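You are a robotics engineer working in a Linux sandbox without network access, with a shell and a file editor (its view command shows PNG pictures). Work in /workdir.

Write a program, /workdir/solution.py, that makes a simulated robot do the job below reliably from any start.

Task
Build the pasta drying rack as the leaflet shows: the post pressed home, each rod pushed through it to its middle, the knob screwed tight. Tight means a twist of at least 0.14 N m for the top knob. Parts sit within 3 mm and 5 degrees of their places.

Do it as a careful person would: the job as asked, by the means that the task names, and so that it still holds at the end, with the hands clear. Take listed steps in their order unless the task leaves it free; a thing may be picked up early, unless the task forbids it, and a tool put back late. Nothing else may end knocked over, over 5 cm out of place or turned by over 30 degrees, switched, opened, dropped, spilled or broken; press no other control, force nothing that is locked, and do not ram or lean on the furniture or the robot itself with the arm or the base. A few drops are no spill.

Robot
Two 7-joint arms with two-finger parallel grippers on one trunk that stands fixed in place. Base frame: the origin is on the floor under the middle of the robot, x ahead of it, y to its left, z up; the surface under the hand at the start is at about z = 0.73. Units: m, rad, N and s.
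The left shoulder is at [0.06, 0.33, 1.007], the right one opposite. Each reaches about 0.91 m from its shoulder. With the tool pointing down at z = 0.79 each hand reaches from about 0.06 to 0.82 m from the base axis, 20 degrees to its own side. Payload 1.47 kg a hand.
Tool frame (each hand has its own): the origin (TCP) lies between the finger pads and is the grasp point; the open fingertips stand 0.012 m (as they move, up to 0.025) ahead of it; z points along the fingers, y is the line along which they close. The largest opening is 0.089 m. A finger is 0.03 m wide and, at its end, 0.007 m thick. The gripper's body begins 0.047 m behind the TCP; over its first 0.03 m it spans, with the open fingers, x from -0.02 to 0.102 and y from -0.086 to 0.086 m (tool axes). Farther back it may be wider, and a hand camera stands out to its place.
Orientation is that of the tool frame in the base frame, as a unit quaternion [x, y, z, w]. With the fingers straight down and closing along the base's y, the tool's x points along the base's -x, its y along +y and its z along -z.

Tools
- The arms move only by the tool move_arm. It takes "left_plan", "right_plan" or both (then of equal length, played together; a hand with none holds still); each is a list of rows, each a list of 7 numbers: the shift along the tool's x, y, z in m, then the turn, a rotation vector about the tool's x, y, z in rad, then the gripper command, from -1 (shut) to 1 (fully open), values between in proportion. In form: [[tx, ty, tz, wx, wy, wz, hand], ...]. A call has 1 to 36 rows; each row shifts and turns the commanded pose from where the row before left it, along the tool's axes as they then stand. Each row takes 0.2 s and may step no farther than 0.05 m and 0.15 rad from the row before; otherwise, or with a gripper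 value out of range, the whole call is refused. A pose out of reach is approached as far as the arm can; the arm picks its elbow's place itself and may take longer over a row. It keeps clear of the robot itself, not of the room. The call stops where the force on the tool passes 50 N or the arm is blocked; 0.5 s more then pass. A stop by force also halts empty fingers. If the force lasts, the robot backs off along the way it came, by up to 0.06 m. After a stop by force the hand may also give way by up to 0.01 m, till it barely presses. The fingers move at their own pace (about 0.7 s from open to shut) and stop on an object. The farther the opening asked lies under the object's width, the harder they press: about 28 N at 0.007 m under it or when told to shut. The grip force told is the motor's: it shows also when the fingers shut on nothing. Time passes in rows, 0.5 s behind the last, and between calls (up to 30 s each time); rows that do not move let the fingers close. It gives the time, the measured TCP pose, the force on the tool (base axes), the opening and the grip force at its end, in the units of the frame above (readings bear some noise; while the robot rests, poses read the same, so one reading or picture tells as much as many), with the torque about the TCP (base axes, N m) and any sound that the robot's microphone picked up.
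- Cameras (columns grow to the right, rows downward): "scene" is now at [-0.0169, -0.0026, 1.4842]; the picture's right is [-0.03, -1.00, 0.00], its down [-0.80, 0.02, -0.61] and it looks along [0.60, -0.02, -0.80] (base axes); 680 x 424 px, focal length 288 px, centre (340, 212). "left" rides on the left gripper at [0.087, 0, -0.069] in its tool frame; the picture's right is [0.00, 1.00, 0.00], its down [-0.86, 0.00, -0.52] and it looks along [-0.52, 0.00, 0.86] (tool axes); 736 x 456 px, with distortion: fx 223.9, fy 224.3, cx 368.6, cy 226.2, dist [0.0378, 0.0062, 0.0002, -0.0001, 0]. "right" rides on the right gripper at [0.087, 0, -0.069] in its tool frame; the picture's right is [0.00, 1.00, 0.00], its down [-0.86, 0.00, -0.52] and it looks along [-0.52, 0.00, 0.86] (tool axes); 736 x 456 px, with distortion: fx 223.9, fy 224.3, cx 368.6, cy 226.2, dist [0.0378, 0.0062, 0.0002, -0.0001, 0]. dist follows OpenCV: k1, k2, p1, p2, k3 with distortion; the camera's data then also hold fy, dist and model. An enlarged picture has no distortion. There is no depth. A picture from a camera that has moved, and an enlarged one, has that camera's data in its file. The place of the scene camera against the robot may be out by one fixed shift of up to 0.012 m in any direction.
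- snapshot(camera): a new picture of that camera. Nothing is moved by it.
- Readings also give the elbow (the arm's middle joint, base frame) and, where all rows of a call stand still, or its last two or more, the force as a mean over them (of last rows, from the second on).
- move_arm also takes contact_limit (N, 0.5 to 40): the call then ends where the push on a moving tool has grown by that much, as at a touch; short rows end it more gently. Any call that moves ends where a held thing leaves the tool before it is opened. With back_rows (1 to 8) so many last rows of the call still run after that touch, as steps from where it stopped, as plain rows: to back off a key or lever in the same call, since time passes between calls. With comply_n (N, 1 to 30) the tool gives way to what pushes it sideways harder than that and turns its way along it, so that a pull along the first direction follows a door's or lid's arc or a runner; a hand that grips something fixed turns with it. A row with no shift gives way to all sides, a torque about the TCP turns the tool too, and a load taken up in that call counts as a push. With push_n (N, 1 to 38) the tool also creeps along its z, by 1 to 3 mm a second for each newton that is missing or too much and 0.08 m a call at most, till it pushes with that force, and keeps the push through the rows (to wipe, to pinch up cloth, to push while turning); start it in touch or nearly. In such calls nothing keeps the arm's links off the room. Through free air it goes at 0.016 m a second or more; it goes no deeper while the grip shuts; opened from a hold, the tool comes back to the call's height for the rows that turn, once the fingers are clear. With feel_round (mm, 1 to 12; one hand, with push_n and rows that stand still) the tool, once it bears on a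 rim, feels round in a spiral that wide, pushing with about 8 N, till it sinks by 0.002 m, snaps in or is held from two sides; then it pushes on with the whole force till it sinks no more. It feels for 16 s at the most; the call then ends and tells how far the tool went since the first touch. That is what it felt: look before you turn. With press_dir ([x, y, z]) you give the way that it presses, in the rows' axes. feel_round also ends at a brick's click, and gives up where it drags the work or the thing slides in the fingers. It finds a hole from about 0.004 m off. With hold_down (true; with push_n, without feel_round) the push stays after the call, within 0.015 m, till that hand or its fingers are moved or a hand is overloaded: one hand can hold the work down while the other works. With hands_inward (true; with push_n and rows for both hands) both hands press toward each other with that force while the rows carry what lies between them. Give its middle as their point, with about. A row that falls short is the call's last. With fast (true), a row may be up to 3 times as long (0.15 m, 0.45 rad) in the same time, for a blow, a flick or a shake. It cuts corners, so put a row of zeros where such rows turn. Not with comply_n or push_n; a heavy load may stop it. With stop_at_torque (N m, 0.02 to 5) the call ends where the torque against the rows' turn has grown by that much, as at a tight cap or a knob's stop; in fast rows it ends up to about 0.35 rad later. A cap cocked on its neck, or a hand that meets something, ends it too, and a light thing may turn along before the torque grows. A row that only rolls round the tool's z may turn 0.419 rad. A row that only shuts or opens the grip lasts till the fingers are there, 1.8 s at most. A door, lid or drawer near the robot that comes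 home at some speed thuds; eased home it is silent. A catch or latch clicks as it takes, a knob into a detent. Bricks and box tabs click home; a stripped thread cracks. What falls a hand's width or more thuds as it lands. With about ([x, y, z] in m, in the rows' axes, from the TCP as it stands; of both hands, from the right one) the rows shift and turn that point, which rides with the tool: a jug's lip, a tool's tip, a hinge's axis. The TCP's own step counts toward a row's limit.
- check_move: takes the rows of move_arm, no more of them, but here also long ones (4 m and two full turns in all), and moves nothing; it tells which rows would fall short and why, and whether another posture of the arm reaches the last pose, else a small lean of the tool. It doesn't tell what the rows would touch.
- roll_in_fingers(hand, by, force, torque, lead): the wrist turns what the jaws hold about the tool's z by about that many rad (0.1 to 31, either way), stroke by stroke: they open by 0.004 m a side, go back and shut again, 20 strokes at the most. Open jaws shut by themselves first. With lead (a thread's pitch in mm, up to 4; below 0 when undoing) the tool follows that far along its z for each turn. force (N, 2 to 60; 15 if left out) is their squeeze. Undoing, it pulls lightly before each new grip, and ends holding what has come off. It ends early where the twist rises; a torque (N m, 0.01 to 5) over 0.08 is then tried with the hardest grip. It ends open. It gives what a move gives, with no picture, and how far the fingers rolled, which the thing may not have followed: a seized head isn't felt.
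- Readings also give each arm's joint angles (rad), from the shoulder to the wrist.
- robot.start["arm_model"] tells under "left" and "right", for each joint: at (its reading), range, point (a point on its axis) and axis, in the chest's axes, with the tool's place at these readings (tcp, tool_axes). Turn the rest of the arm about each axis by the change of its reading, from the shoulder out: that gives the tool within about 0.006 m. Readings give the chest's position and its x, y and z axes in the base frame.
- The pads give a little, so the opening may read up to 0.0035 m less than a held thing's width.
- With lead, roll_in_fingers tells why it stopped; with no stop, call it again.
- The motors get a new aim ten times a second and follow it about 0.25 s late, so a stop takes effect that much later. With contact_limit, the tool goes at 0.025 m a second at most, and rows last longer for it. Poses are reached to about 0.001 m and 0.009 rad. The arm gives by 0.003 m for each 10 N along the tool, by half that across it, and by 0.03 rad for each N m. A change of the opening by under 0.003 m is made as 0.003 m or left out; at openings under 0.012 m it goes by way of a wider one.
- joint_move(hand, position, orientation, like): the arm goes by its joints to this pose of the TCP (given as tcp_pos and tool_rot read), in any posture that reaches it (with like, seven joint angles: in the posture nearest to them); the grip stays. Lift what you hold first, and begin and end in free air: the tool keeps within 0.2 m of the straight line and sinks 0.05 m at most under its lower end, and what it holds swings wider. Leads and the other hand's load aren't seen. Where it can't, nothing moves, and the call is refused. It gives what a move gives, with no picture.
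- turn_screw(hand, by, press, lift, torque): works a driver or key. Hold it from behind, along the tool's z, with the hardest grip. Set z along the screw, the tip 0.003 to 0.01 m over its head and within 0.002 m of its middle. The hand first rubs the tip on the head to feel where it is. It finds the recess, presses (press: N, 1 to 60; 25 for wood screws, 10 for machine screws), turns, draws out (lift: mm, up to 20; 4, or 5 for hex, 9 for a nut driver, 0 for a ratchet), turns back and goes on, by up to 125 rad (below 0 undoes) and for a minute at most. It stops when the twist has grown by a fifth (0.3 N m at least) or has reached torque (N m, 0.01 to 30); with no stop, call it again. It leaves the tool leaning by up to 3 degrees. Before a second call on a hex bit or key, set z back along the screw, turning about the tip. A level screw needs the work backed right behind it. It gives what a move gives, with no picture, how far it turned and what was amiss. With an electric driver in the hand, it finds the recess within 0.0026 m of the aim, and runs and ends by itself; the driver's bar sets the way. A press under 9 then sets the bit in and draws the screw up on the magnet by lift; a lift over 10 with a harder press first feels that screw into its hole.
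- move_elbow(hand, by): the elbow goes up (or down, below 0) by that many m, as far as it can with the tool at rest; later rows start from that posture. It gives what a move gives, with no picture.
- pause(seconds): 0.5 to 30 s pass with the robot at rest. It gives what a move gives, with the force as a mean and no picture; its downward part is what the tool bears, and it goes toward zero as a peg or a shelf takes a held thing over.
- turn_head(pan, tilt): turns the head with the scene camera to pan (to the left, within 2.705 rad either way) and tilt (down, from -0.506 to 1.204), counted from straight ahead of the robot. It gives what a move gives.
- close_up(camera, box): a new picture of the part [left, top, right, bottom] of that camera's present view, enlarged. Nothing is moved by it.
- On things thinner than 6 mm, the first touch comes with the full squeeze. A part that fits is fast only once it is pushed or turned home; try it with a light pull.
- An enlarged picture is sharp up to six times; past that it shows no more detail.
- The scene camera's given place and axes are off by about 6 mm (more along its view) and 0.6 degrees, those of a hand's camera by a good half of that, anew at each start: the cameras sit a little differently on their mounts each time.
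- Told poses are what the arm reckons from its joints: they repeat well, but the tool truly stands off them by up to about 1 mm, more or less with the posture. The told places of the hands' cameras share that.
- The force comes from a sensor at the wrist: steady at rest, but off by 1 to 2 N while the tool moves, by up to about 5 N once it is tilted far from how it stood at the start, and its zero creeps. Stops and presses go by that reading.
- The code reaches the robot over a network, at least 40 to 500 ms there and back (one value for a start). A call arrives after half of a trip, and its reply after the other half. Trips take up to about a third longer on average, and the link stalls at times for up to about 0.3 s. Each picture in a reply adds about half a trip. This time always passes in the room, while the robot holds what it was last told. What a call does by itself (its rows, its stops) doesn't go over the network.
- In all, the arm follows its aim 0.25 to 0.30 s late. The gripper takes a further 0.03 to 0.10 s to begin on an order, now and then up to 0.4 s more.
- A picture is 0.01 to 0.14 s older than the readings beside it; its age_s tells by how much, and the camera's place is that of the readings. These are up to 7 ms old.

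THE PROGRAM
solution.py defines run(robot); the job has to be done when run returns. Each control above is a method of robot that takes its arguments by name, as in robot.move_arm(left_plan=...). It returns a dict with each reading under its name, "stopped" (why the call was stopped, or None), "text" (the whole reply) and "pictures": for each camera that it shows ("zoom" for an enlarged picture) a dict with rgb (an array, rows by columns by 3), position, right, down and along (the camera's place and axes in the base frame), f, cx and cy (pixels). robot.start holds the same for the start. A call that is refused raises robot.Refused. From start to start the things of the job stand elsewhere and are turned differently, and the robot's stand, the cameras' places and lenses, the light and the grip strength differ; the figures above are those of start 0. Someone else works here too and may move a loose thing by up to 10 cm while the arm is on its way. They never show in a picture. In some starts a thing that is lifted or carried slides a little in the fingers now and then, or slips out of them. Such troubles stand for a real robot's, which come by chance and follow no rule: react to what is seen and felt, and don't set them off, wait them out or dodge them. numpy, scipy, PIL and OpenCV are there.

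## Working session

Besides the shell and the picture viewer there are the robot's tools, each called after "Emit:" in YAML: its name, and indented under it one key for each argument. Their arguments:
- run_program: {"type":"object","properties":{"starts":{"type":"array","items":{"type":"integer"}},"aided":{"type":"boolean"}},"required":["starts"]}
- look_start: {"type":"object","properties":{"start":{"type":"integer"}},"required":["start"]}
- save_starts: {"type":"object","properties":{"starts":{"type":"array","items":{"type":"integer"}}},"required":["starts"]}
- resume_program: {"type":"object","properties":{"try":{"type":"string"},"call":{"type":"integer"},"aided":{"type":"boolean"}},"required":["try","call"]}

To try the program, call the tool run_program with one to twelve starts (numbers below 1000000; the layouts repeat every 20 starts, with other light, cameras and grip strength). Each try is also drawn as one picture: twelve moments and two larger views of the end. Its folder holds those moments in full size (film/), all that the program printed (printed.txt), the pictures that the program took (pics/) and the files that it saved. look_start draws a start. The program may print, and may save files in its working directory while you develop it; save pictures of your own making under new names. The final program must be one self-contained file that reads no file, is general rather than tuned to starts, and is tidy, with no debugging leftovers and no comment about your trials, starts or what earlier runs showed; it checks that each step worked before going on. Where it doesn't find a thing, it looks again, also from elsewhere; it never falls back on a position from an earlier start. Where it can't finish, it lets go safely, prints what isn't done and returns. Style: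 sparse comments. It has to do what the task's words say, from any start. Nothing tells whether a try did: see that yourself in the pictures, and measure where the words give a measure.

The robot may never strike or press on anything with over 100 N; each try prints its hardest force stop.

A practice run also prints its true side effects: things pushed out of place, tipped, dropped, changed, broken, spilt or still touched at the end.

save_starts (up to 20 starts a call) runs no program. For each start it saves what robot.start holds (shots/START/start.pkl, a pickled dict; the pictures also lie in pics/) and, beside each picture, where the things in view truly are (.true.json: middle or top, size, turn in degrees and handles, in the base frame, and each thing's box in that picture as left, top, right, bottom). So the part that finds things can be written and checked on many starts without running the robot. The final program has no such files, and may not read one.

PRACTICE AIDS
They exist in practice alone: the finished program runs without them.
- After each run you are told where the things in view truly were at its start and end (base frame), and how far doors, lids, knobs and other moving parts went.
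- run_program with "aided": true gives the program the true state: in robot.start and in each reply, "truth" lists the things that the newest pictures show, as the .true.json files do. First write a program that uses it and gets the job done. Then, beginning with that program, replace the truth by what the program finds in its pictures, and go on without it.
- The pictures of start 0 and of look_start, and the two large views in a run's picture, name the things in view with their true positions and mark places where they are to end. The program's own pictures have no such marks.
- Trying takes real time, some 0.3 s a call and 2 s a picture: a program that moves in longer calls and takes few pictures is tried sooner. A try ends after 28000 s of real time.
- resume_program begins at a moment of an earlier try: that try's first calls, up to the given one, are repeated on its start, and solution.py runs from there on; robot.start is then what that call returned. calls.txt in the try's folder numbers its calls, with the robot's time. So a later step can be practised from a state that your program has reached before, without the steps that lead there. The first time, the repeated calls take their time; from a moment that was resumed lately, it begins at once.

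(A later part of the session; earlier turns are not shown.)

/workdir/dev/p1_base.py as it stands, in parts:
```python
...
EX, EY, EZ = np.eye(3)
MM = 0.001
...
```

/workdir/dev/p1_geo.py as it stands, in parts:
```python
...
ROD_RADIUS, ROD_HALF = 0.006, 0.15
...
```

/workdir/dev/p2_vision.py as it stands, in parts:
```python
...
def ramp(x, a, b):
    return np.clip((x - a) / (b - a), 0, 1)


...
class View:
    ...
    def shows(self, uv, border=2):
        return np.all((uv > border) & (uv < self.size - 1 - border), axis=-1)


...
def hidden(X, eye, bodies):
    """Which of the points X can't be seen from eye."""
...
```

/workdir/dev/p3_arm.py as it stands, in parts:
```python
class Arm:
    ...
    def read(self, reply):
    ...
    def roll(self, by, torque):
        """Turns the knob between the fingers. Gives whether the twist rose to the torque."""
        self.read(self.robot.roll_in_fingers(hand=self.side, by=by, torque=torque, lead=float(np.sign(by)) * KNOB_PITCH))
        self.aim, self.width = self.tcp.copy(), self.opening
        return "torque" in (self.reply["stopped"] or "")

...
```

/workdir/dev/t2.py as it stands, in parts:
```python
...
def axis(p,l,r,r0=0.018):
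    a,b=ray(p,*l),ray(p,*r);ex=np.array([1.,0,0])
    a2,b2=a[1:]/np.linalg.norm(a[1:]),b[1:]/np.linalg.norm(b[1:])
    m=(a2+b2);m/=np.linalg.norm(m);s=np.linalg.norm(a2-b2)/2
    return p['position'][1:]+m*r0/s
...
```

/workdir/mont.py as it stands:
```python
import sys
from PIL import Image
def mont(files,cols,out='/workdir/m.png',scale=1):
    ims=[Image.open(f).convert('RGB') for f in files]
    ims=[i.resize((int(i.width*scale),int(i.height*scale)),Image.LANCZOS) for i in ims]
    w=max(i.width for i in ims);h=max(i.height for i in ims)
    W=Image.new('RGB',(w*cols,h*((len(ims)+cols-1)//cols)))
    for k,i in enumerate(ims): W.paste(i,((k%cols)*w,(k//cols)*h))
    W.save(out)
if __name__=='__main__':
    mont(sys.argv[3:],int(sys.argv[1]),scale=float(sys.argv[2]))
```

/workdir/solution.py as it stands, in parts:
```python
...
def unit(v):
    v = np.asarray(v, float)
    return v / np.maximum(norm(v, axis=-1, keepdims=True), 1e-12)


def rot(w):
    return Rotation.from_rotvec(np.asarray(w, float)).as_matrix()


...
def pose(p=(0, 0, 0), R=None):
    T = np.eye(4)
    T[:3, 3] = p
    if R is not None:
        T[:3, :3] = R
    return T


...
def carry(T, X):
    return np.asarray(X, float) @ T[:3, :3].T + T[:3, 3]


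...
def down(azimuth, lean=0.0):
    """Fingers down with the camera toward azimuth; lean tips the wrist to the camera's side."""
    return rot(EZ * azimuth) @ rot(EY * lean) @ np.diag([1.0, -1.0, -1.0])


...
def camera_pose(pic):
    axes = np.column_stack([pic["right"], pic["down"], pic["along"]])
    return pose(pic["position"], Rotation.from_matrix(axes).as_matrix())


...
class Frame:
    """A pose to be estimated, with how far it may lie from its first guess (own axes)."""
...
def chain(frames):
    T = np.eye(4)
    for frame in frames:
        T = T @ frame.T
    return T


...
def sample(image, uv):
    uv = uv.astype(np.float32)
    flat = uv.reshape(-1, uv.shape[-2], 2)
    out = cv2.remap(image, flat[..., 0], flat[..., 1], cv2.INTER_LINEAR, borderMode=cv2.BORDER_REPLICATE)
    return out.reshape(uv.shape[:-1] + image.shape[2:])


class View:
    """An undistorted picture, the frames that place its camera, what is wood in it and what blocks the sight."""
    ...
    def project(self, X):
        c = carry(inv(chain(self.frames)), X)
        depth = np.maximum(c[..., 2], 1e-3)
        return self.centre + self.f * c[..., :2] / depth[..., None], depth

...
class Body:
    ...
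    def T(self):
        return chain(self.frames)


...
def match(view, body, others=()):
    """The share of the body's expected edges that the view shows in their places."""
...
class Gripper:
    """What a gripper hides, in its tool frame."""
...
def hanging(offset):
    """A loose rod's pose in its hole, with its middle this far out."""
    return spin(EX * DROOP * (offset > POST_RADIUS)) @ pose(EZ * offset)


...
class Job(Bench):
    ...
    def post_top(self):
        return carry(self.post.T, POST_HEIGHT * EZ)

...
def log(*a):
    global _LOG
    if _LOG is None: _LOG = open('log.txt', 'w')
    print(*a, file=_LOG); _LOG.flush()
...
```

```bash
cd /workdir && grep -n "== step\|rod offset" runs/021_start2/log.txt | cut -c1-200 | sed -n 5,75p
```

```text
151:== step 4 rod 1 after call 111 cpu 13 wall 220
271:  rod offset 0 [ -0.07  -3.02 123.82   1.79   0.01   0.  ] at [0.5883 0.0151 0.8793] rack [ 597.62 -108.66  730.      0.25    0.19  174.55] true [0.589, 0.015, 0.879]
283:  rod offset 0 [ 0.28 -0.17  1.54 -0.06  0.13 -0.  ] at [ 0.598  -0.107   0.8821] rack [ 598.17 -108.84  729.78    0.14    0.18  174.64] true [0.598, -0.107, 0.882]
292:  rod offset 0 [ 0.29 -0.17  1.65 -0.03  0.12 -0.  ] at [ 0.5978 -0.1068  0.882 ] rack [ 598.02 -108.59  729.64    0.11    0.13  174.63] true [0.598, -0.107, 0.882]
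301:  rod offset 0 [ 0.28 -0.16  1.58 -0.05 -0.02  0.  ] at [ 0.5978 -0.1068  0.8819] rack [ 598.03 -108.58  729.56    0.12    0.13  174.62] true [0.598, -0.107, 0.882]
310:  rod offset 0 [ 0.28 -0.16  1.76 -0.08  0.07 -0.  ] at [ 0.5978 -0.1068  0.8819] rack [ 598.08 -108.72  729.54    0.08    0.13  174.63] true [0.598, -0.107, 0.882]
319:  rod offset 0 [ 0.3  -0.19  0.73 -0.05 -0.02  0.  ] at [ 0.5978 -0.1079  0.8819] rack [ 598.03 -108.75  729.56    0.09    0.11  174.63] true [0.598, -0.107, 0.882]
321:== step 5 rod 2 after call 241 cpu 28 wall 561
364:  rod offset 1 [ -0.    -3.03 124.81   1.7   -0.08  -0.  ] at [0.587  0.015  0.8982] rack [ 597.78 -109.5   729.35    0.18    0.16  155.17] true [0.587, 0.016, 0.898]
377:  rod offset 1 [ 0.13 -0.1   3.86 -0.   -0.11  0.  ] at [ 0.5979 -0.1053  0.9012] rack [ 598.04 -109.31  729.3     0.12    0.11  155.12] true [0.598, -0.105, 0.901]
386:  rod offset 1 [-0.15  0.02  7.58  0.03 -0.17 -0.  ] at [ 0.5979 -0.1017  0.9014] rack [ 598.05 -109.39  729.38    0.14    0.1   155.1 ] true [0.599, -0.109, 0.901]
395:  rod offset 1 [-0.05  0.02  7.47  0.12 -0.24  0.  ] at [ 0.5977 -0.1017  0.9013] rack [ 598.05 -109.27  729.28    0.11    0.09  155.06] true [0.6, -0.117, 0.901]
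404:  rod offset 1 [ -0.02  -0.03 -16.35   0.01  -0.48   0.  ] at [ 0.6001 -0.1255  0.9013] rack [ 598.28 -109.31  729.25    0.13    0.09  155.07] true [0.6, -0.125, 0.901]
413:  rod offset 1 [-0.18  0.05  7.42 -0.04 -0.54  0.  ] at [ 0.5982 -0.1019  0.9012] rack [ 598.38 -109.33  729.15    0.12    0.06  155.05] true [0.599, -0.109, 0.901]
445:  rod offset 1 [-0.01 -0.03 -8.99  0.05 -0.51  0.  ] at [ 0.5994 -0.1184  0.9012] rack [ 598.26 -109.48  729.22    0.15    0.06  155.05] true [0.6, -0.118, 0.901]
454:  rod offset 1 [ 0.14 -0.01  6.42 -0.42  0.57  0.  ] at [ 0.5979 -0.103   0.9015] rack [ 598.43 -109.39  729.45    0.09    0.02  155.12] true [0.598, -0.109, 0.901]
464:  rod offset 1 [-0.13  0.05 -5.55  0.15 -0.18  0.  ] at [ 0.5994 -0.1149  0.9014] rack [ 598.48 -109.4   729.35    0.14    0.05  155.1 ] true [0.6, -0.114, 0.901]
473:  rod offset 1 [-0.26  0.1   5.67 -0.07 -0.04  0.  ] at [ 0.5986 -0.1038  0.9015] rack [ 598.57 -109.48  729.33    0.13    0.03  155.09] true [0.599, -0.108, 0.901]
482:  rod offset 1 [-0.26  0.07  8.5   0.02 -0.22 -0.  ] at [ 0.5983 -0.1012  0.9012] rack [ 598.53 -109.68  729.11    0.12    0.03  155.1 ] true [0.6, -0.113, 0.901]
491:  rod offset 1 [ -0.07   0.07 -12.64   0.13  -0.31   0.  ] at [ 0.5999 -0.1221  0.9014] rack [ 598.49 -109.58  729.28    0.09    0.03  155.1 ] true [0.601, -0.121, 0.901]
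521:  rod offset 1 [-0.2   0.06 -0.15  0.09 -0.2   0.  ] at [ 0.599  -0.1097  0.9014] rack [ 598.56 -109.57  729.3     0.07    0.03  154.99] true [0.6, -0.109, 0.901]
523:== step 6 rod 3 after call 397 cpu 39 wall 1044
751:  rod offset 2 [ -0.16  -2.94 122.18   1.86   0.01   0.  ] at [0.59   0.0063 0.9179] rack [ 600.03 -115.46  729.26    0.04    0.03  134.82] true [0.59, 0.007, 0.918]
763:  rod offset 2 [ 0.2  -0.07  1.5   0.01 -0.05  0.  ] at [ 0.5994 -0.1136  0.9209] rack [ 599.77 -115.1   729.38   -0.02    0.01  134.97] true [0.6, -0.113, 0.921]
772:  rod offset 2 [ 0.22 -0.05  1.65 -0.03  0.27 -0.  ] at [ 0.5996 -0.1134  0.921 ] rack [ 599.91 -115.08  729.44    0.      0.03  134.97] true [0.6, -0.113, 0.921]
781:  rod offset 2 [ 0.17 -0.05  1.58  0.02  0.14 -0.  ] at [ 0.5996 -0.1135  0.921 ] rack [ 599.95 -115.08  729.44   -0.01    0.02  134.95] true [0.6, -0.113, 0.921]
790:  rod offset 2 [ 0.21 -0.09  0.46  0.06  0.16 -0.  ] at [ 0.5996 -0.1147  0.9209] rack [ 599.85 -115.2   729.38   -0.02    0.03  134.98] true [0.6, -0.114, 0.921]
792:== step 7 rod 4 after call 600 cpu 68 wall 1670
834:  rod offset 3 [ -0.01  -3.06 122.68   1.92   0.24   0.  ] at [0.5869 0.0063 0.9373] rack [ 599.6  -115.64  729.19    0.01   -0.    115.99] true [0.587, 0.008, 0.937]
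846:  rod offset 3 [-0.24  0.12  0.94  0.28 -0.06 -0.  ] at [ 0.5997 -0.1143  0.9405] rack [ 599.49 -115.25  729.24    0.02   -0.01  115.98] true [0.6, -0.113, 0.94]
848:== step 8 rod 5 after call 642 cpu 72 wall 1803
888:  rod offset 4 [ -0.41  -2.65 112.43   1.76  -0.08  -0.  ] at [ 0.5883 -0.0037  0.957 ] rack [ 599.41 -115.64  729.08    0.05    0.09   96.07] true [0.588, -0.003, 0.957]
901:  rod offset 4 [-0.18  0.08  1.67  0.25 -0.56  0.  ] at [ 0.5995 -0.1134  0.9601] rack [ 599.57 -115.14  729.33   -0.01   -0.     96.32] true [0.6, -0.113, 0.96]
910:  rod offset 4 [-0.05  0.01 -0.75  0.16 -0.12  0.  ] at [ 0.5997 -0.1159  0.9598] rack [ 599.56 -115.22  729.14   -0.      0.01   96.28] true [0.6, -0.115, 0.96]
912:== step 9 rod 6 after call 690 cpu 76 wall 1977
952:  rod offset 5 [ -0.06  -3.   123.11   1.83   0.02   0.  ] at [0.5812 0.006  0.9766] rack [ 599.1  -115.95  729.41   -0.      0.04   78.43] true [0.581, 0.007, 0.976]
964:  rod offset 5 [-0.24 -0.02  0.7   0.14 -0.36  0.  ] at [ 0.5997 -0.115   0.9797] rack [ 599.4  -115.84  729.49    0.01    0.04   78.42] true [0.6, -0.114, 0.979]
966:== step 10 rod 7 after call 730 cpu 79 wall 2116
1007:  rod offset 6 [  0.11  -3.05 124.12   1.92   0.14   0.  ] at [0.5759 0.0041 0.996 ] rack [ 599.66 -117.72  729.34   -0.01   -0.03   60.93] true [0.576, 0.005, 0.996]
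1019:  rod offset 6 [ 0.24 -0.15  1.62  0.13  0.1  -0.  ] at [ 0.599  -0.1158  0.999 ] rack [ 599.66 -117.27  729.36   -0.     -0.03   60.83] true [0.599, -0.115, 0.999]
1028:  rod offset 6 [ 0.23 -0.18  1.64  0.07 -0.04  0.  ] at [ 0.5989 -0.1157  0.999 ] rack [ 599.62 -117.26  729.44   -0.01   -0.04   60.85] true [0.599, -0.115, 0.999]
1037:  rod offset 6 [ 0.22 -0.18  1.56  0.13 -0.06  0.  ] at [ 0.5988 -0.1159  0.999 ] rack [ 599.54 -117.31  729.45   -0.01   -0.04   60.84] true [0.599, -0.115, 0.999]
1046:  rod offset 6 [ 0.23 -0.19  1.6   0.07 -0.01  0.  ] at [ 0.5989 -0.1158  0.999 ] rack [ 599.56 -117.31  729.43   -0.01   -0.03   60.83] true [0.599, -0.115, 0.999]
1055:  rod offset 6 [ 0.11 -0.12  1.4   0.11 -0.07  0.  ] at [ 0.599  -0.1161  0.999 ] rack [ 599.54 -117.35  729.42   -0.     -0.04   60.81] true [0.599, -0.116, 0.999]
1085:  rod offset 6 [-0.11  0.09 29.45 -0.29 -0.05  0.  ] at [ 0.5943 -0.0885  0.9995] rack [ 599.36 -117.46  729.63   -0.01   -0.05   59.65] true [0.6, -0.117, 0.999]
1094:  rod offset 6 [ -0.07  -0.01 -18.75  -1.3    0.1   -0.  ] at [ 0.6026 -0.1365  0.9991] rack [ 599.47 -117.86  729.39    0.01   -0.03   59.64] true [0.605, -0.145, 0.999]
1104:  rod offset 6 [ 0.13 -0.05 -9.21 -0.08  0.06  0.  ] at [ 0.6005 -0.1266  0.9993] rack [ 599.33 -117.64  729.59   -0.04   -0.03   59.62] true [0.601, -0.127, 0.999]
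1113:  rod offset 6 [ 0.16 -0.09 -0.27 -0.12 -0.11 -0.  ] at [ 0.599  -0.1179  0.9992] rack [ 599.37 -117.65  729.51   -0.03   -0.04   59.6 ] true [0.599, -0.118, 0.999]
1115:== step 11 rod 8 after call 844 cpu 89 wall 2468
1308:  rod offset 7 [ -0.1   -3.06 122.94   1.67  -0.09  -0.  ] at [0.5696 0.0039 1.0156] rack [ 599.15 -115.49  729.45   -0.02   -0.01   43.9 ] true [0.57, 0.004, 1.015]
1320:  rod offset 7 [ 0.17 -0.13  0.81  0.05 -0.05  0.  ] at [ 0.5986 -0.1148  1.0185] rack [ 599.07 -115.54  729.3    -0.01   -0.03   43.99] true [0.599, -0.115, 1.018]
1322:== step 12 rod 9 after call 997 cpu 113 wall 3003
1483:  rod offset 8 [ -0.11  -2.97 124.27   1.38  -0.35  -0.  ] at [0.5697 0.0033 1.0353] rack [ 598.59 -117.64  729.52   -0.01   -0.01   23.44] true [0.57, 0.004, 1.035]
1495:  rod offset 8 [-0.09  0.08  1.16  0.2  -0.21 -0.  ] at [ 0.5986 -0.1165  1.0379] rack [ 598.96 -117.79  729.02   -0.04   -0.03   23.52] true [0.599, -0.115, 1.038]
1497:== step 13 check the rods after call 1127 cpu 134 wall 3477
1517:== step 14 check the post after call 1140 cpu 135 wall 3507
1522:== step 15 screw the knob tight after call 1142 cpu 137 wall 3510
1566:  rod offset 8 [-0.24  0.15  1.1   0.24 -0.21  0.  ] at [ 0.5991 -0.1168  1.0383] rack [ 599.22 -117.98  729.33   -0.02   -0.02   23.46] true [0.599, -0.115, 1.038]
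1578:== step 16 look the rack over after call 1178 cpu 139 wall 3775
```

```bash
cd /workdir && sed -n '378,388p;1084,1087p' runs/021_start2/log.txt | cut -c1-200; sed -n '1116,1310p' runs/021_start2/log.txt | grep -v "pic\|^#" | cut -c1-150 | head -70
```

```text
  d030 offset [[0.87, 0.88, 0.84, 0.91], [0.94, 0.94, 0.93, 0.74]]
#286 t=489.2  L n=10  p=[0.5871, 0.0202, 0.9093] F=[-0.25, -0.84, -0.07] T=[0.08, -0.02, -0.01] op=0.0285/0.0 q=[1.1, 0.6, -0.9, 1.6, 0.7, 1.1, 1.7] ey=0.17 
#287 t=490.3  L n=1  p=[0.587, 0.0203, 0.9094] F=[-0.3, -0.57, -0.12] T=[0.1, -0.03, -0.02] op=0.0115/27.7 q=[1.1, 0.6, -0.9, 1.6, 0.7, 1.1, 1.7] ey=0.17 
#288 t=492.0  L n=5 contact_limit=3 p=[0.5875, 0.0162, 0.9095] F=[-0.28, -0.27, 0.02] T=[0.07, -0.03, -0.01] op=0.0115/27.8 q=[1.1, 0.6, -0.8, 1.6, 0.7, 1.1, 1.7] ey=0.17 
#289 t=493.1  L n=1  p=[0.5875, 0.0161, 0.9096] F=[-0.26, -0.27, -0.03] T=[0.03, -0.05, -0.01] op=0.0285/0.1 q=[1.1, 0.6, -0.8, 1.6, 0.7, 1.1, 1.7] ey=0.17 
#290 t=495.4  L n=8  p=[0.5807, 0.0867, 0.9898] F=[-0.4, -0.2, 0.1] T=[0.03, -0.07, 0.0] op=0.0285/0.0 q=[1.2, 0.4, -1.0, 1.6, 0.6, 1.2, 1.7] ey=0.21 
#291 pic94 left
#292 pic95 scene
  rod offset 1 [-0.15  0.02  7.58  0.03 -0.17 -0.  ] at [ 0.5979 -0.1017  0.9014] rack [ 598.05 -109.39  729.38    0.14    0.1   155.1 ] true [0.599, -0.109, 0.901]
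  d031 offset [[0.86, 0.88, 0.89, 0.86], [0.93, 0.94, 0.92, 0.73]]
#293 t=499.0  L n=10  p=[0.587, 0.0242, 0.9096] F=[-0.18, -0.69, 0.16] T=[0.06, -0.05, 0.0] op=0.0285/0.1 q=[1.1, 0.6, -0.9, 1.6, 0.7, 1.1, 1.7] ey=0.17 
#822 pic253 scene
  rod offset 6 [-0.11  0.09 29.45 -0.29 -0.05  0.  ] at [ 0.5943 -0.0885  0.9995] rack [ 599.36 -117.46  729.63   -0.01   -0.05   59.65] true [0.6, -0.117, 0.999]
  d094 offset [[0.92, 0.85, 0.82, 0.68], [0.93, 0.9, 0.76, 0.76]]
#823 t=1364.1  L n=10  p=[0.5727, 0.0362, 1.0042] F=[0.36, -0.83, 0.21] T=[0.12, -0.02, -0.01] op=0.0285/0.0 q=[1.0, 0.3, -0.6, 1.6, 0.4, 1.2, 2.0] ey=0.23 
  trim [ 0.12 -0.61  0.41 -0.06 -0.1  -0.15]
  examine rod (array([580.02,  72.96, 754.4 ,  68.  , -73.63, -71.97]), array([0.58  , 0.073 , 0.7544]))
  held None
  d098 bad_take [[0.96], [0.95]]
  examine rod (array([579.63,  73.03, 754.03,  68.13, -73.74, -71.87]), array([0.5796, 0.073 , 0.754 ]))
  held None
  d099 bad_take [[0.96], [0.95]]
  examine rod (array([578.58,  73.06, 753.3 ,  68.5 , -74.17, -71.6 ]), array([0.5786, 0.0731, 0.7533]))
  held None
  d100 bad_take [[0.96], [0.95]]
  examine rod (array([580.32,  72.96, 753.8 ,  67.66, -73.27, -72.21]), array([0.5803, 0.073 , 0.7538]))
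  held None
  d101 bad_take [[0.96], [0.95]]
  examine rod (array([579.46,  72.99, 754.08,  68.22, -73.82, -71.8 ]), array([0.5795, 0.073 , 0.7541]))
  held None
  d102 bad_take [[0.96], [0.95]]
  examine rod (array([579.84,  73.08, 754.14,  67.95, -73.55, -72.  ]), array([0.5798, 0.0731, 0.7541]))
  held None
  d103 bad_take [[0.96], [0.95]]
  examine rod (array([579.61,  72.9 , 754.05,  68.2 , -73.83, -71.82]), array([0.5796, 0.0729, 0.7541]))
  held None
  d104 bad_take [[0.96], [0.95]]
  examine rod (array([579.68,  72.86, 754.66,  68.2 , -73.84, -71.82]), array([0.5797, 0.0729, 0.7547]))
  held None
  d105 bad_take [[0.96], [0.95]]
  examine rod (array([579.9 ,  72.95, 753.89,  67.89, -73.51, -72.05]), array([0.5799, 0.0729, 0.7539]))
  held None
  d106 bad_take [[0.96], [0.95]]
  examine rod None
  d107 bad_examine [[0.96], [0.95]]
  examine rod None
  d108 bad_examine [[0.96], [0.95]]
  examine rod (array([579.97,  73.02, 754.53,  67.96, -73.57, -71.99]), array([0.58  , 0.073 , 0.7545]))
  held None
  d109 bad_take [[0.96], [0.95]]
  examine rod (array([579.66,  72.95, 754.06,  67.99, -73.58, -71.96]), array([0.5797, 0.0729, 0.7541]))
  held None
  d110 bad_take [[0.96], [0.95]]
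  examine rod (array([579.58,  72.78, 754.05,  68.08, -73.69, -71.9 ]), array([0.5796, 0.0728, 0.754 ]))
  held None
  d111 bad_take [[0.96], [0.95]]
  examine rod (array([639.76, 313.46, 753.5 ,  69.16,  69.07,  69.32]), array([0.6398, 0.3135, 0.7535]))
  held [ 23.74   0.22  12.07 -77.54  77.33 -63.86]
  d112 take [[0.96], [0.96]]
  sight: held moved [-0.08  0.66  0.16  0.13 -0.14  0.  ] rack [ 599.25 -115.66  729.44   -0.01    0.03   43.87]
  d113 sight [[0.79, 0.94, 0.71, 0.84], [0.0, 0.45, 0.47, 0.9], [0.93, 0.87, 0.82, 0.83]]
  sight: held moved [ 0.09 -0.26  0.22  0.08  0.05  0.01] rack [ 599.37 -115.5   729.97    0.01   -0.     43.96]
  d114 sight [[0.86, 0.9, 0.71, 0.9], [0.0, 0.36, 0.7, 0.91], [0.92, 0.86, 0.83, 0.79]]
  trim [-0.06 -0.56 -0.09 -0.16 -0.16  0.37]
  rod offset 7 [ -0.1   -3.06 122.94   1.67  -0.09  -0.  ] at [0.5696 0.0039 1.0156] rack [ 599.15 -115.49  729.45   -0.02   -0.01   43.9 ] true [0.57
  d115 offset [[0.89, 0.93, 0.73, 0.91], [0.93, 0.85, 0.77, 0.88]]
```

```bash
cd /workdir && R=runs/021_start2; python3 mont.py 2 1 $R/d031_offset_0.jpg $R/d031_offset_1.jpg $R/d094_offset_0.jpg $R/d094_offset_1.jpg $R/d098_bad_take_0.jpg runs/021_start15/d066_rods_0.jpg
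```

```text
(no output)
```

View /workdir/m.png

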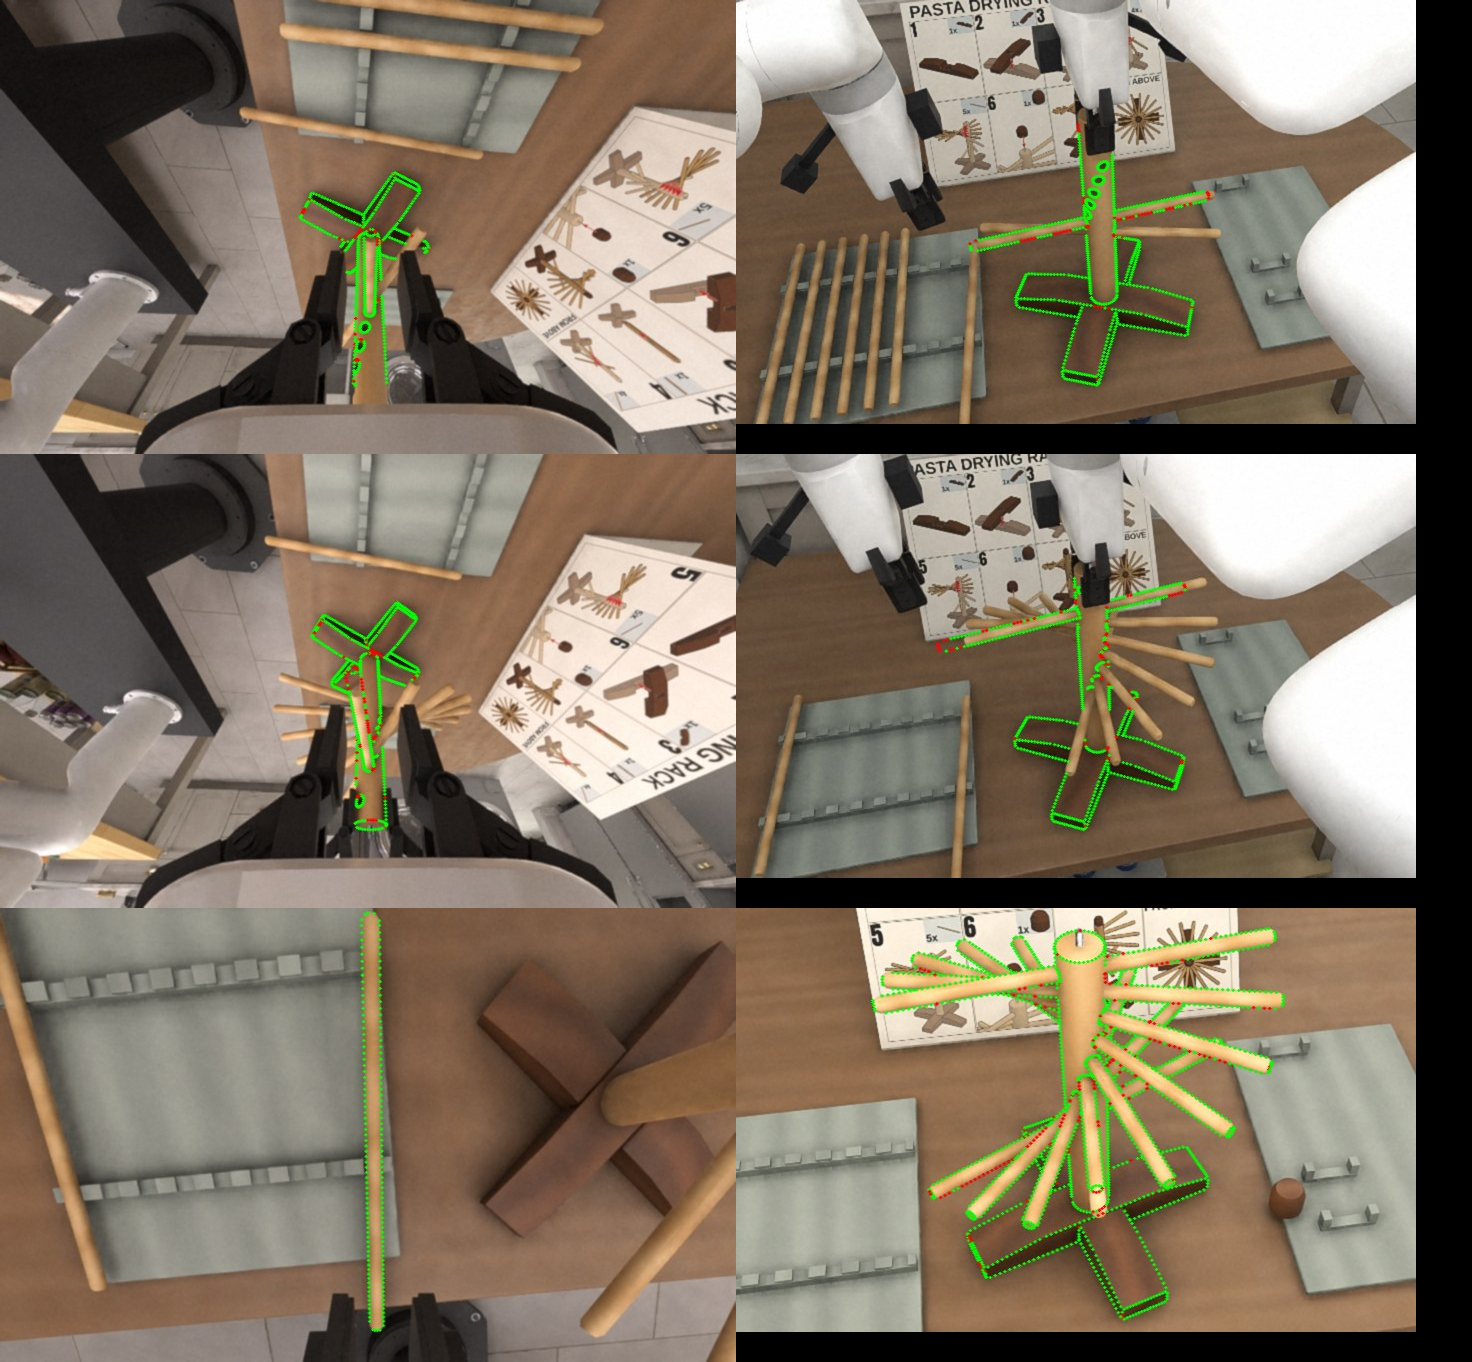

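```bash
cd /workdir && ls runs/021_start2/pics | head -12; ls runs/021_start2/pics | wc -l; cat runs/021_start2/pics/$(ls runs/021_start2/pics | grep zoom.json | head -1); grep -m5 " pic" runs/021_start2/log.txt; cat dev/lib0.py | head -50; df -h /workdir | tail -1; du -sh runs
```

```text
000_left.json
000_left.png
000_right.json
000_right.png
000_scene.json
000_scene.png
007_zoom.json
007_zoom.png
008_zoom.json
008_zoom.png
009_zoom.json
009_zoom.png
786
{"position": [-0.0057, -0.0208, 1.5044], "right": [-0.2111, -0.9775, 0.0], "down": [-0.6313, 0.1364, -0.7635], "along": [0.7462, -0.1612, -0.6459], "f": 369.3, "cx": 393.2, "cy": 178.8, "age_s": 0.053}#5 pic1 scene
#6 pic2 scene
#7 pic3 scene
#8 pic4 scene
#9 pic5 scene
import numpy as np, pickle, time
from scipy.spatial.transform import Rotation as Rot
from PIL import Image
def rv(w): return Rot.from_rotvec(np.asarray(w,float)).as_matrix()
def logr(R): return Rot.from_matrix(R).as_rotvec()
def rz(a): return rv([0,0,a])
DOWN=np.diag([-1.,1,-1])
class B:
    def __init__(s,robot):
        s.r=robot; s.last=robot.start; s.g={'left':1,'right':1}; s.log=[]
    def pose(s,h):
        return np.array(s.last[h+'_tcp_pos']),Rot.from_quat(s.last[h+'_tool_rot']).as_matrix()
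    def rows(s,h,p,R,step=0.04,turn=0.12,n=None):
        p0,R0=s.pose(h); p=np.asarray(p,float)
        w=logr(R0.T@R)
        n=n or max(1,int(np.ceil(max(np.linalg.norm(p-p0)/step,np.linalg.norm(w)/turn))))
        return [[*map(float,(R0@rv(w*k/n)).T@(p-p0)/n),*map(float,w/n),s.g[h]] for k in range(n)]
    def go(s,h,p,R=None,step=0.04,turn=0.12,tail=0,**kw):
        if R is None: R=s.pose(h)[1]
        rows=s.rows(h,p,R,step,turn)+[[0]*6+[s.g[h]]]*tail
        for i in range(0,len(rows),36):
            s.last=s.r.move_arm(**{h+'_plan':rows[i:i+36]},**kw)
            if s.last['stopped']: break
        p1,R1=s.pose(h)
        print(h,'t',s.last['t'],'p',p1,'err',np.round((p1-p)*1000,1),np.round(logr(R1@R.T),4),'F',s.last[h+'_contact_force'],'T',s.last[h+'_wrist_torque'],'op',s.last[h+'_opening'],s.last['stopped'] or '',s.last[h+'_joint angles'])
        return s.last
    def grip(s,h,g):
        s.g[h]=g
        s.last=s.r.move_arm(**{h+'_plan':[[0]*6+[g]]})
        print(h,'grip',g,s.last[h+'_opening'],s.last[h+'_finger_force'],s.last[h+'_contact_force'])
    def keep(s,name,pic):
        d=dict(pic); d['state']={k:v for k,v in s.last.items() if k not in('pictures','text','arm_model')}
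        pickle.dump(d,open(name+'.pkl','wb')); Image.fromarray(pic['rgb']).save(name+'.png')
        return pic
    def snap(s,c,name):
        return s.keep(name,s.r.snapshot(camera=c)['pictures'][c])
    def zoom(s,c,name,u,v,w):
        W,H=(680,424) if c=='scene' else (736,456)
        h=w*H/W
        l=min(max(u-w/2,0),W-w);t=min(max(v-h/2,0),H-h)
        return s.keep(name,s.r.close_up(camera=c,box=[float(l),float(t),float(l+w),float(t+h)])['pictures']['zoom'])
    def truth(s,name):
        return [t for t in s.r.start['truth'] if t['name']==name]
def proj(pic,X):
    d=np.asarray(X,float)-pic['position']
    x=d@pic['right']/(d@pic['along']);y=d@pic['down']/(d@pic['along'])
    if 'dist' in pic:
        k1,k2,p1,p2,k3=pic['dist'];r2=x*x+y*y;k=1+k1*r2+k2*r2*r2+k3*r2**3
        x,y=x*k+2*p1*x*y+p2*(r2+2*x*x),y*k+p1*(r2+2*y*y)+2*p2*x*y
    return np.stack([pic['cx']+pic['f']*x,pic['cy']+pic.get('fy',pic['f'])*y],-1)
/dev/vda        252G  3.4G   78G   5% /
1.9G	runs
```

```bash
cd /workdir && cp solution.py dev/sol021.py && cat > dev/ds.py <<'E'
import re,sys,glob,json,pickle,numpy as np,cv2,importlib.util,copy
def load_mod(path='/workdir/solution.py'):
    spec=importlib.util.spec_from_file_location('solution',path); m=importlib.util.module_from_spec(spec); sys.modules['solution']=m; spec.loader.exec_module(m); return m
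def job_of(m,path):
    class U(pickle.Unpickler):
        def persistent_load(s,k): return None if k=='robot' else getattr(m,k)
        def find_class(s,mod,name):
            if hasattr(m,name) and not mod.startswith(('numpy','builtins','scipy')): return getattr(m,name)
            return super().find_class(mod,name)
    return U(open(path,'rb')).load()
def pic_of(d,k,_c={}):
    if d not in _c: _c[d]=sorted(glob.glob(d+'/pics/*_zoom.png'))
    f=_c[d][k-1]; p=json.load(open(f[:-3]+'json')); p['rgb']=cv2.imread(f)[...,::-1].copy(); return p
def nums(s): return np.array(re.findall(r'-?\d+\.?\d*(?:e[-+]\d+)?',s),float)
def offsets(m,runs):
    "yields (tag, job, k, [(name,pic)], true offset, logged offset)"
    for d in runs:
        pics=[];step=0
        cks=sorted(glob.glob(d+'/ck*.pkl'))
        for l in open(d+'/log.txt'):
            x=re.match(r'#(\d+) pic(\d+) (\w+)',l)
            if x: pics.append((x.group(3),int(x.group(2)))); call=x.group(1)
            if l.startswith('== step'): step=int(l.split()[2])
            x=re.match(r'  rod offset (\d) \[(.*?)\] at \[(.*?)\] rack \[(.*?)\] true \[(.*?)\]',l)
            if x and step+1<len(cks):
                k=int(x.group(1)); job=job_of(m,cks[step+1]); r=nums(x.group(4))
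                job.rack.T=m.pose(r[:3]/1000,m.rot(r[3:]*m.DEG))
                rod=job.rods[k]; axis=m.chain(rod.frames[:2])
                true=(nums(x.group(5))-axis[:3,3])@axis[:3,2]
                yield d[-10:]+'#'+call,job,k,[(n,pic_of(d,i)) for n,i in pics[-2:]],true,nums(x.group(2))[2]/1000
def view_of(m,job,name,pic,left=None):
    e=job.eyes
    stance=m.Frame(m.camera_pose(pic)@m.inv(e.nominal[name]),0.5*m.MM,0.001)
    hands=[m.Body(m.Gripper(0.036),m.Frame(m.pose(job.post_top()-0.012*m.EZ,m.down(m.ENTRY-m.PI))))]
    if left is not None: hands.append(m.Body(m.Gripper(0.028),m.Frame(m.camera_pose(left)@m.inv(e.nominal['left']))))
    return m.View(pic,[stance,e.mount[name]],e.table[name],[*hands,*job.rods.values()])
E
cat > dev/t4.py <<'E'
from ds import *
m=load_mod('/workdir/dev/sol021.py')
rows=[];n=0
for tag,job,k,pics,true,got in offsets(m,sorted(glob.glob('/workdir/runs/021_*'))):
    n+=1
    if abs(true-got)>0.0025:
        print(tag,k,round(true*1000,1),round(got*1000,1))
        rod=job.rods[k]; rod.frames[2].T=m.hanging(true)
        for name,pic in pics:
            v=view_of(m,job,name,pic,pics[0][1]); eye=m.chain(v.frames)[:3,3]
            X=m.carry(rod.T,np.outer(np.arange(-200,201)*m.MM*1,m.EZ)); a=m.unit(np.cross(X-eye,rod.T[:3,2]))
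            uv,_=v.project(X[None]+a[None]*(np.arange(-14,15)*m.MM)[:,None,None])
            rows.append(np.hstack([m.sample(v.rgb,uv.clip(-9,9999)),m.sample(v.maps['pale'],uv.clip(-9,9999))[...,None].repeat(3,2)*255])); rows.append(np.zeros((2,802,3)))
print(n)
cv2.imwrite('/workdir/m.png',cv2.resize(np.vstack(rows)[:600,:,::-1].astype(np.uint8),None,fx=1.8,fy=1.8))
E
cd dev && python3 t4.py
```

```text
21_start14#248 2 113.0 118.4
21_start15#437 6 127.2 134.1
021_start2#292 1 0.2 7.6
021_start2#299 1 -8.0 7.5
021_start2#313 1 0.2 7.4
021_start2#345 1 0.4 6.4
021_start2#360 1 1.5 5.7
021_start2#367 1 -3.4 8.5
021_start2#822 6 0.4 29.4
021_start2#829 6 -27.6 -18.8
021_start4#298 3 124.1 131.2
021_start5#397 5 125.2 131.7
021_start9#233 2 122.8 128.8
283
```

View /workdir/m.png

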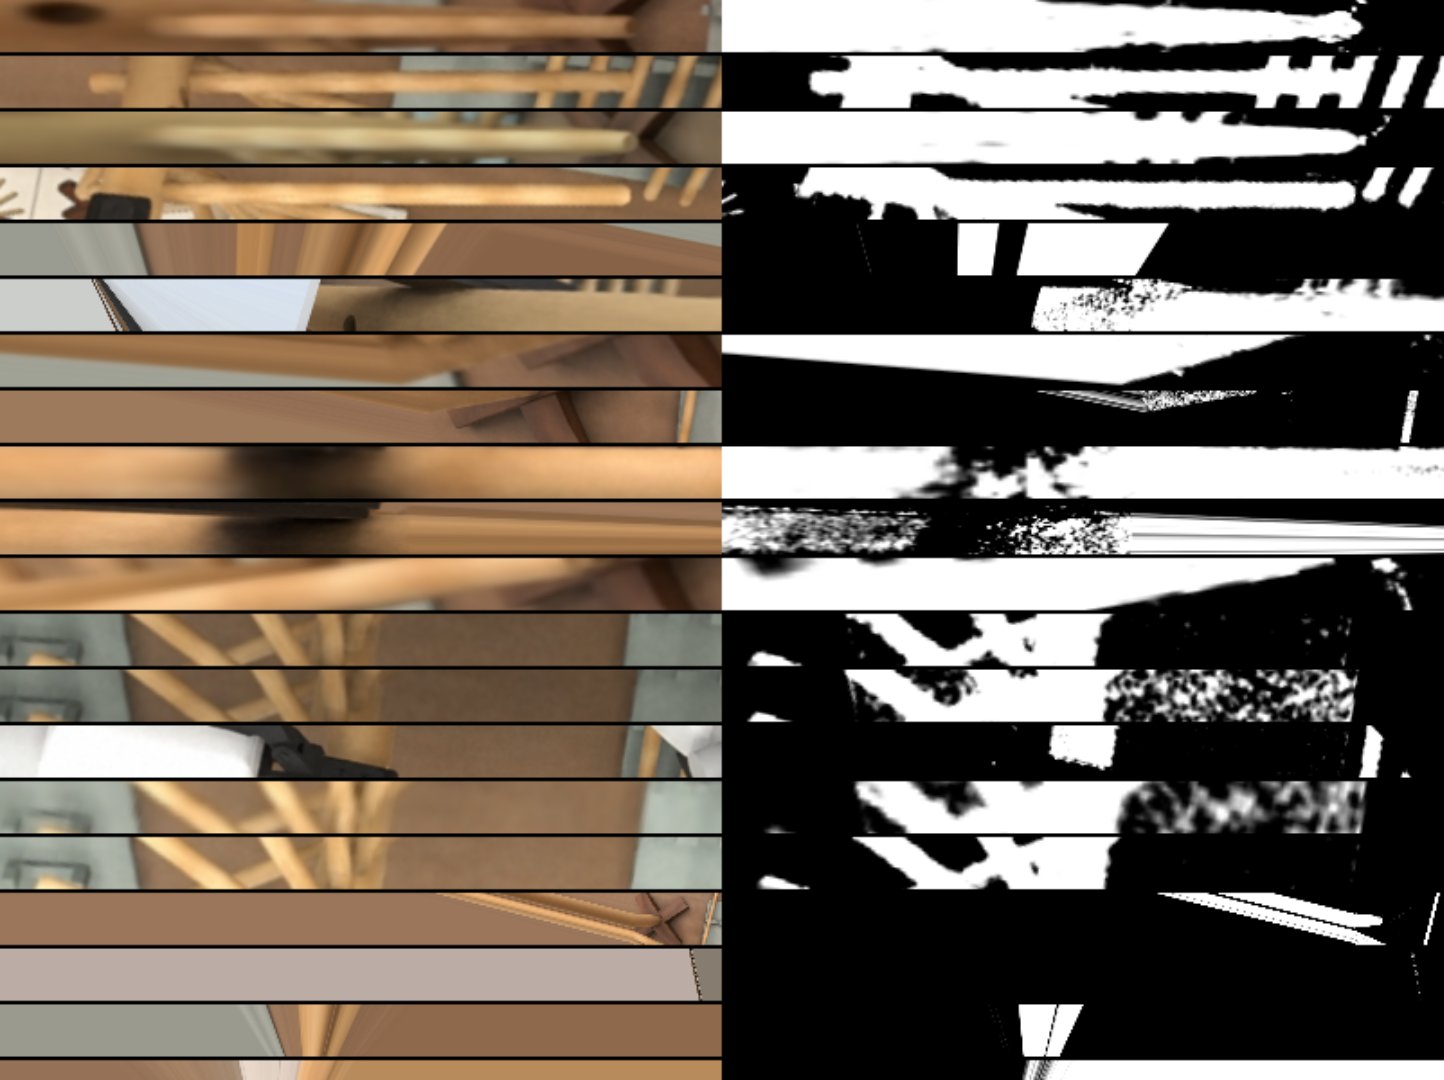

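```bash
cd /workdir/dev && sed -i "s#_c\[d\]=sorted(glob.glob(d+'/pics/\*_zoom.png'))#_c[d]=sorted(glob.glob(d+'/pics/*_zoom.png'),key=lambda f:int(f.split('/')[-1].split('_')[0]))#" ds.py && sed -i 's/\[:600,:,::-1\]/[:,:,::-1]/; s/fx=1.8,fy=1.8/fx=1.7,fy=1.5/' t4.py && python3 t4.py >/dev/null; ls ../runs/021_start2/pics/*zoom.png | wc -l; grep -c " pic" ../runs/021_start2/log.txt
```

```text
390
390
```

View /workdir/m.png

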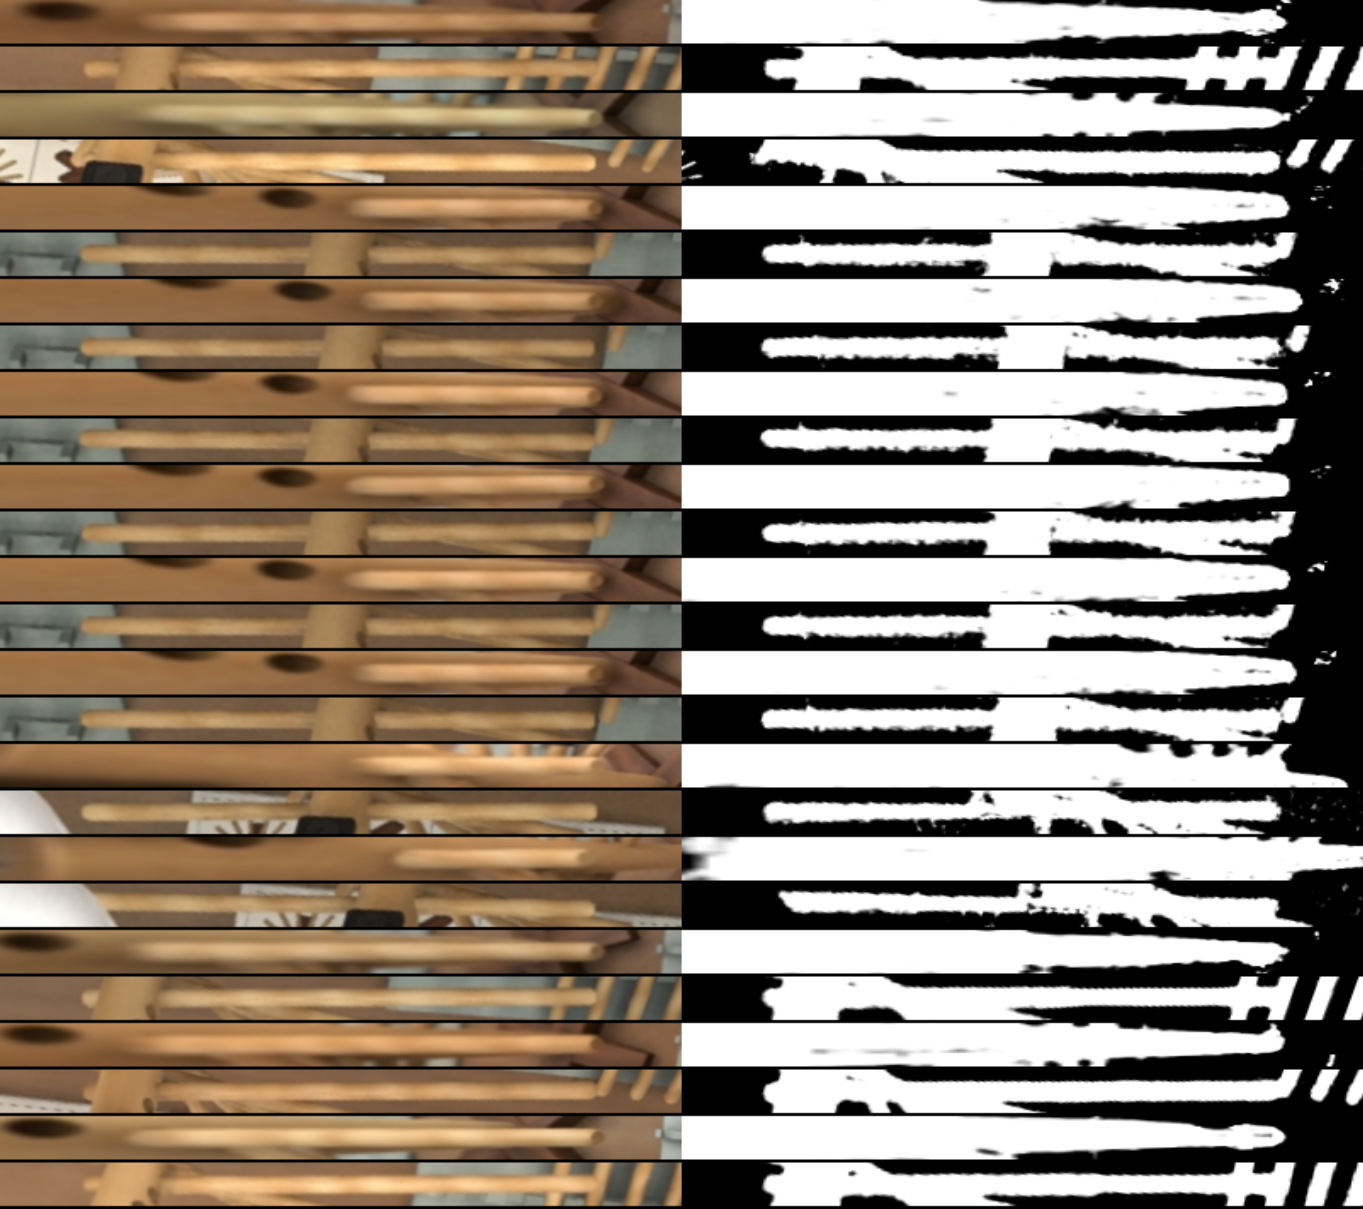

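```bash
cd /workdir/dev && cat > t5.py <<'E'
from ds import *
m=load_mod('/workdir/dev/sol021.py')
g=m.__dict__
exec(open('newslide.py').read(),g)
import time
res=[]
for tag,job,k,pics,true,got in offsets(m,sorted(glob.glob('/workdir/runs/021_*'))):
    rod=job.rods[k]; views=[view_of(m,job,n,p,pics[0][1]) for n,p in pics]
    row=[]
    for vs in (views,views[1:],views[:1]):
        for e in (0,0.008,-0.02):
            rod.frames[2].T=m.hanging(true)@m.pose(m.EZ*e)
            row.append((e+m.slide_to_ends(vs,rod.T,0.06,[b for b in job.built],rod))*1000)
    res.append(row)
    if np.abs(row[:6]).max()>2.5: print(tag,k,round(true*1000),np.round(row,1))
res=np.array(res); print(len(res),'median',np.median(res,0).round(2),'\nbad',(np.abs(res)>2.5).sum(0),'\nsd',np.array([r[np.abs(r)<3].std() for r in res.T]).round(2))
E
cat > newslide.py <<'E'
def slide_to_ends(views, T, reach, bodies=(), own=None):
    """How far along itself the rod at T has to go to cover what the views show of it."""
    shifts = np.arange(-reach, reach + MM / 2, MM)
    along = np.arange(-ROD_HALF - reach - 0.02, ROD_HALF + reach + 0.02, MM)
    X, score = carry(T, np.outer(along, EZ)), -np.minimum(np.abs(shifts) / (4 * MM), 1 + np.abs(shifts) / 0.03)
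    for view in views:
        eye = chain(view.frames)[:3, 3]
        aside = np.cross(unit(X - eye), T[:3, 2])
        sine = np.maximum(norm(aside, axis=1), 0.1)
        uv, depth = view.project(X + np.array([-8.5, -4, -2, 0, 2, 4, 8.5])[:, None, None] * MM * unit(aside))
        rgb, pale = sample(view.rgb, uv.clip(-9, 9999)), sample(view.maps["pale"], uv[2:5].clip(-9, 9999)).mean(0)
        core = rgb[2:5].mean(0)
        contrast = lambda a, b: ramp(norm(a - b, axis=-1) / (norm(core, axis=-1) + 20), 0.03, 0.15)
        outlined = (contrast(rgb[0], rgb[1:3].mean(0)) + contrast(rgb[6], rgb[4:6].mean(0))) / 2
        others = [body for body in (*bodies, *view.clutter) if body is not own]
        seen = sine * view.shows(uv[3]) * (depth[3] > 0.03) * ~hidden(X + ROD_RADIUS * unit(eye - X), eye, others)
        total = np.cumsum(seen * (pale * (0.5 + 0.5 * outlined) - 0.55))
        step = seen * contrast(np.roll(core, 2, 0), np.roll(core, -2, 0))
        for side in (1, -1):
            end = shifts + side * ROD_HALF
            end += side * 0.005 * np.interp(end, along, np.sqrt(1 - sine ** 2) / sine)
            score += side * np.interp(end - MM / 2, along, total) + 2 * np.interp(end, along, step * np.roll(pale, 3 * side))
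    return shifts[np.argmax(score)]
E
time python3 t5.py
```

```text
021_start0#273 2 123 [-1. -1. -1. -1.  8. -1. -1. -1. -1.]
021_start1#144 0 123 [ 0.  1.  1.  2.  8.  2.  0. -1. -1.]
021_start1#236 2 125 [-1. -1. -1. -1.  7. -1. -1. -2. -2.]
21_start14#296 3 123 [ 0. -1. -1.  0.  8.  0. -1. -2. -2.]
21_start15#437 6 127 [-1. -1. -1. -1. 13. -1.  0. -4. -4.]
21_start19#172 0 4 [-2. -3. -3. -1. -1. -2. -3. -3. -3.]
021_start5#258 2 123 [ 0.  0.  0.  0.  9.  0. -2. -2. -7.]
021_start5#397 5 125 [ 0.  0.  0.  1.  6.  6. -1. -1. -5.]
021_start9#185 1 125 [-1. -1. -1.  0.  6.  0. -1. -1. -6.]
283 median [0. 0. 0. 0. 0. 0. 0. 8. 6.] 
bad [  0   1   1   0   8   1 138 176 185] 
sd [0.59 0.84 0.83 0.6  0.83 0.82 0.87 1.08 1.22]
real	0m24.295s
user	0m23.766s
sys	0m0.245s
```

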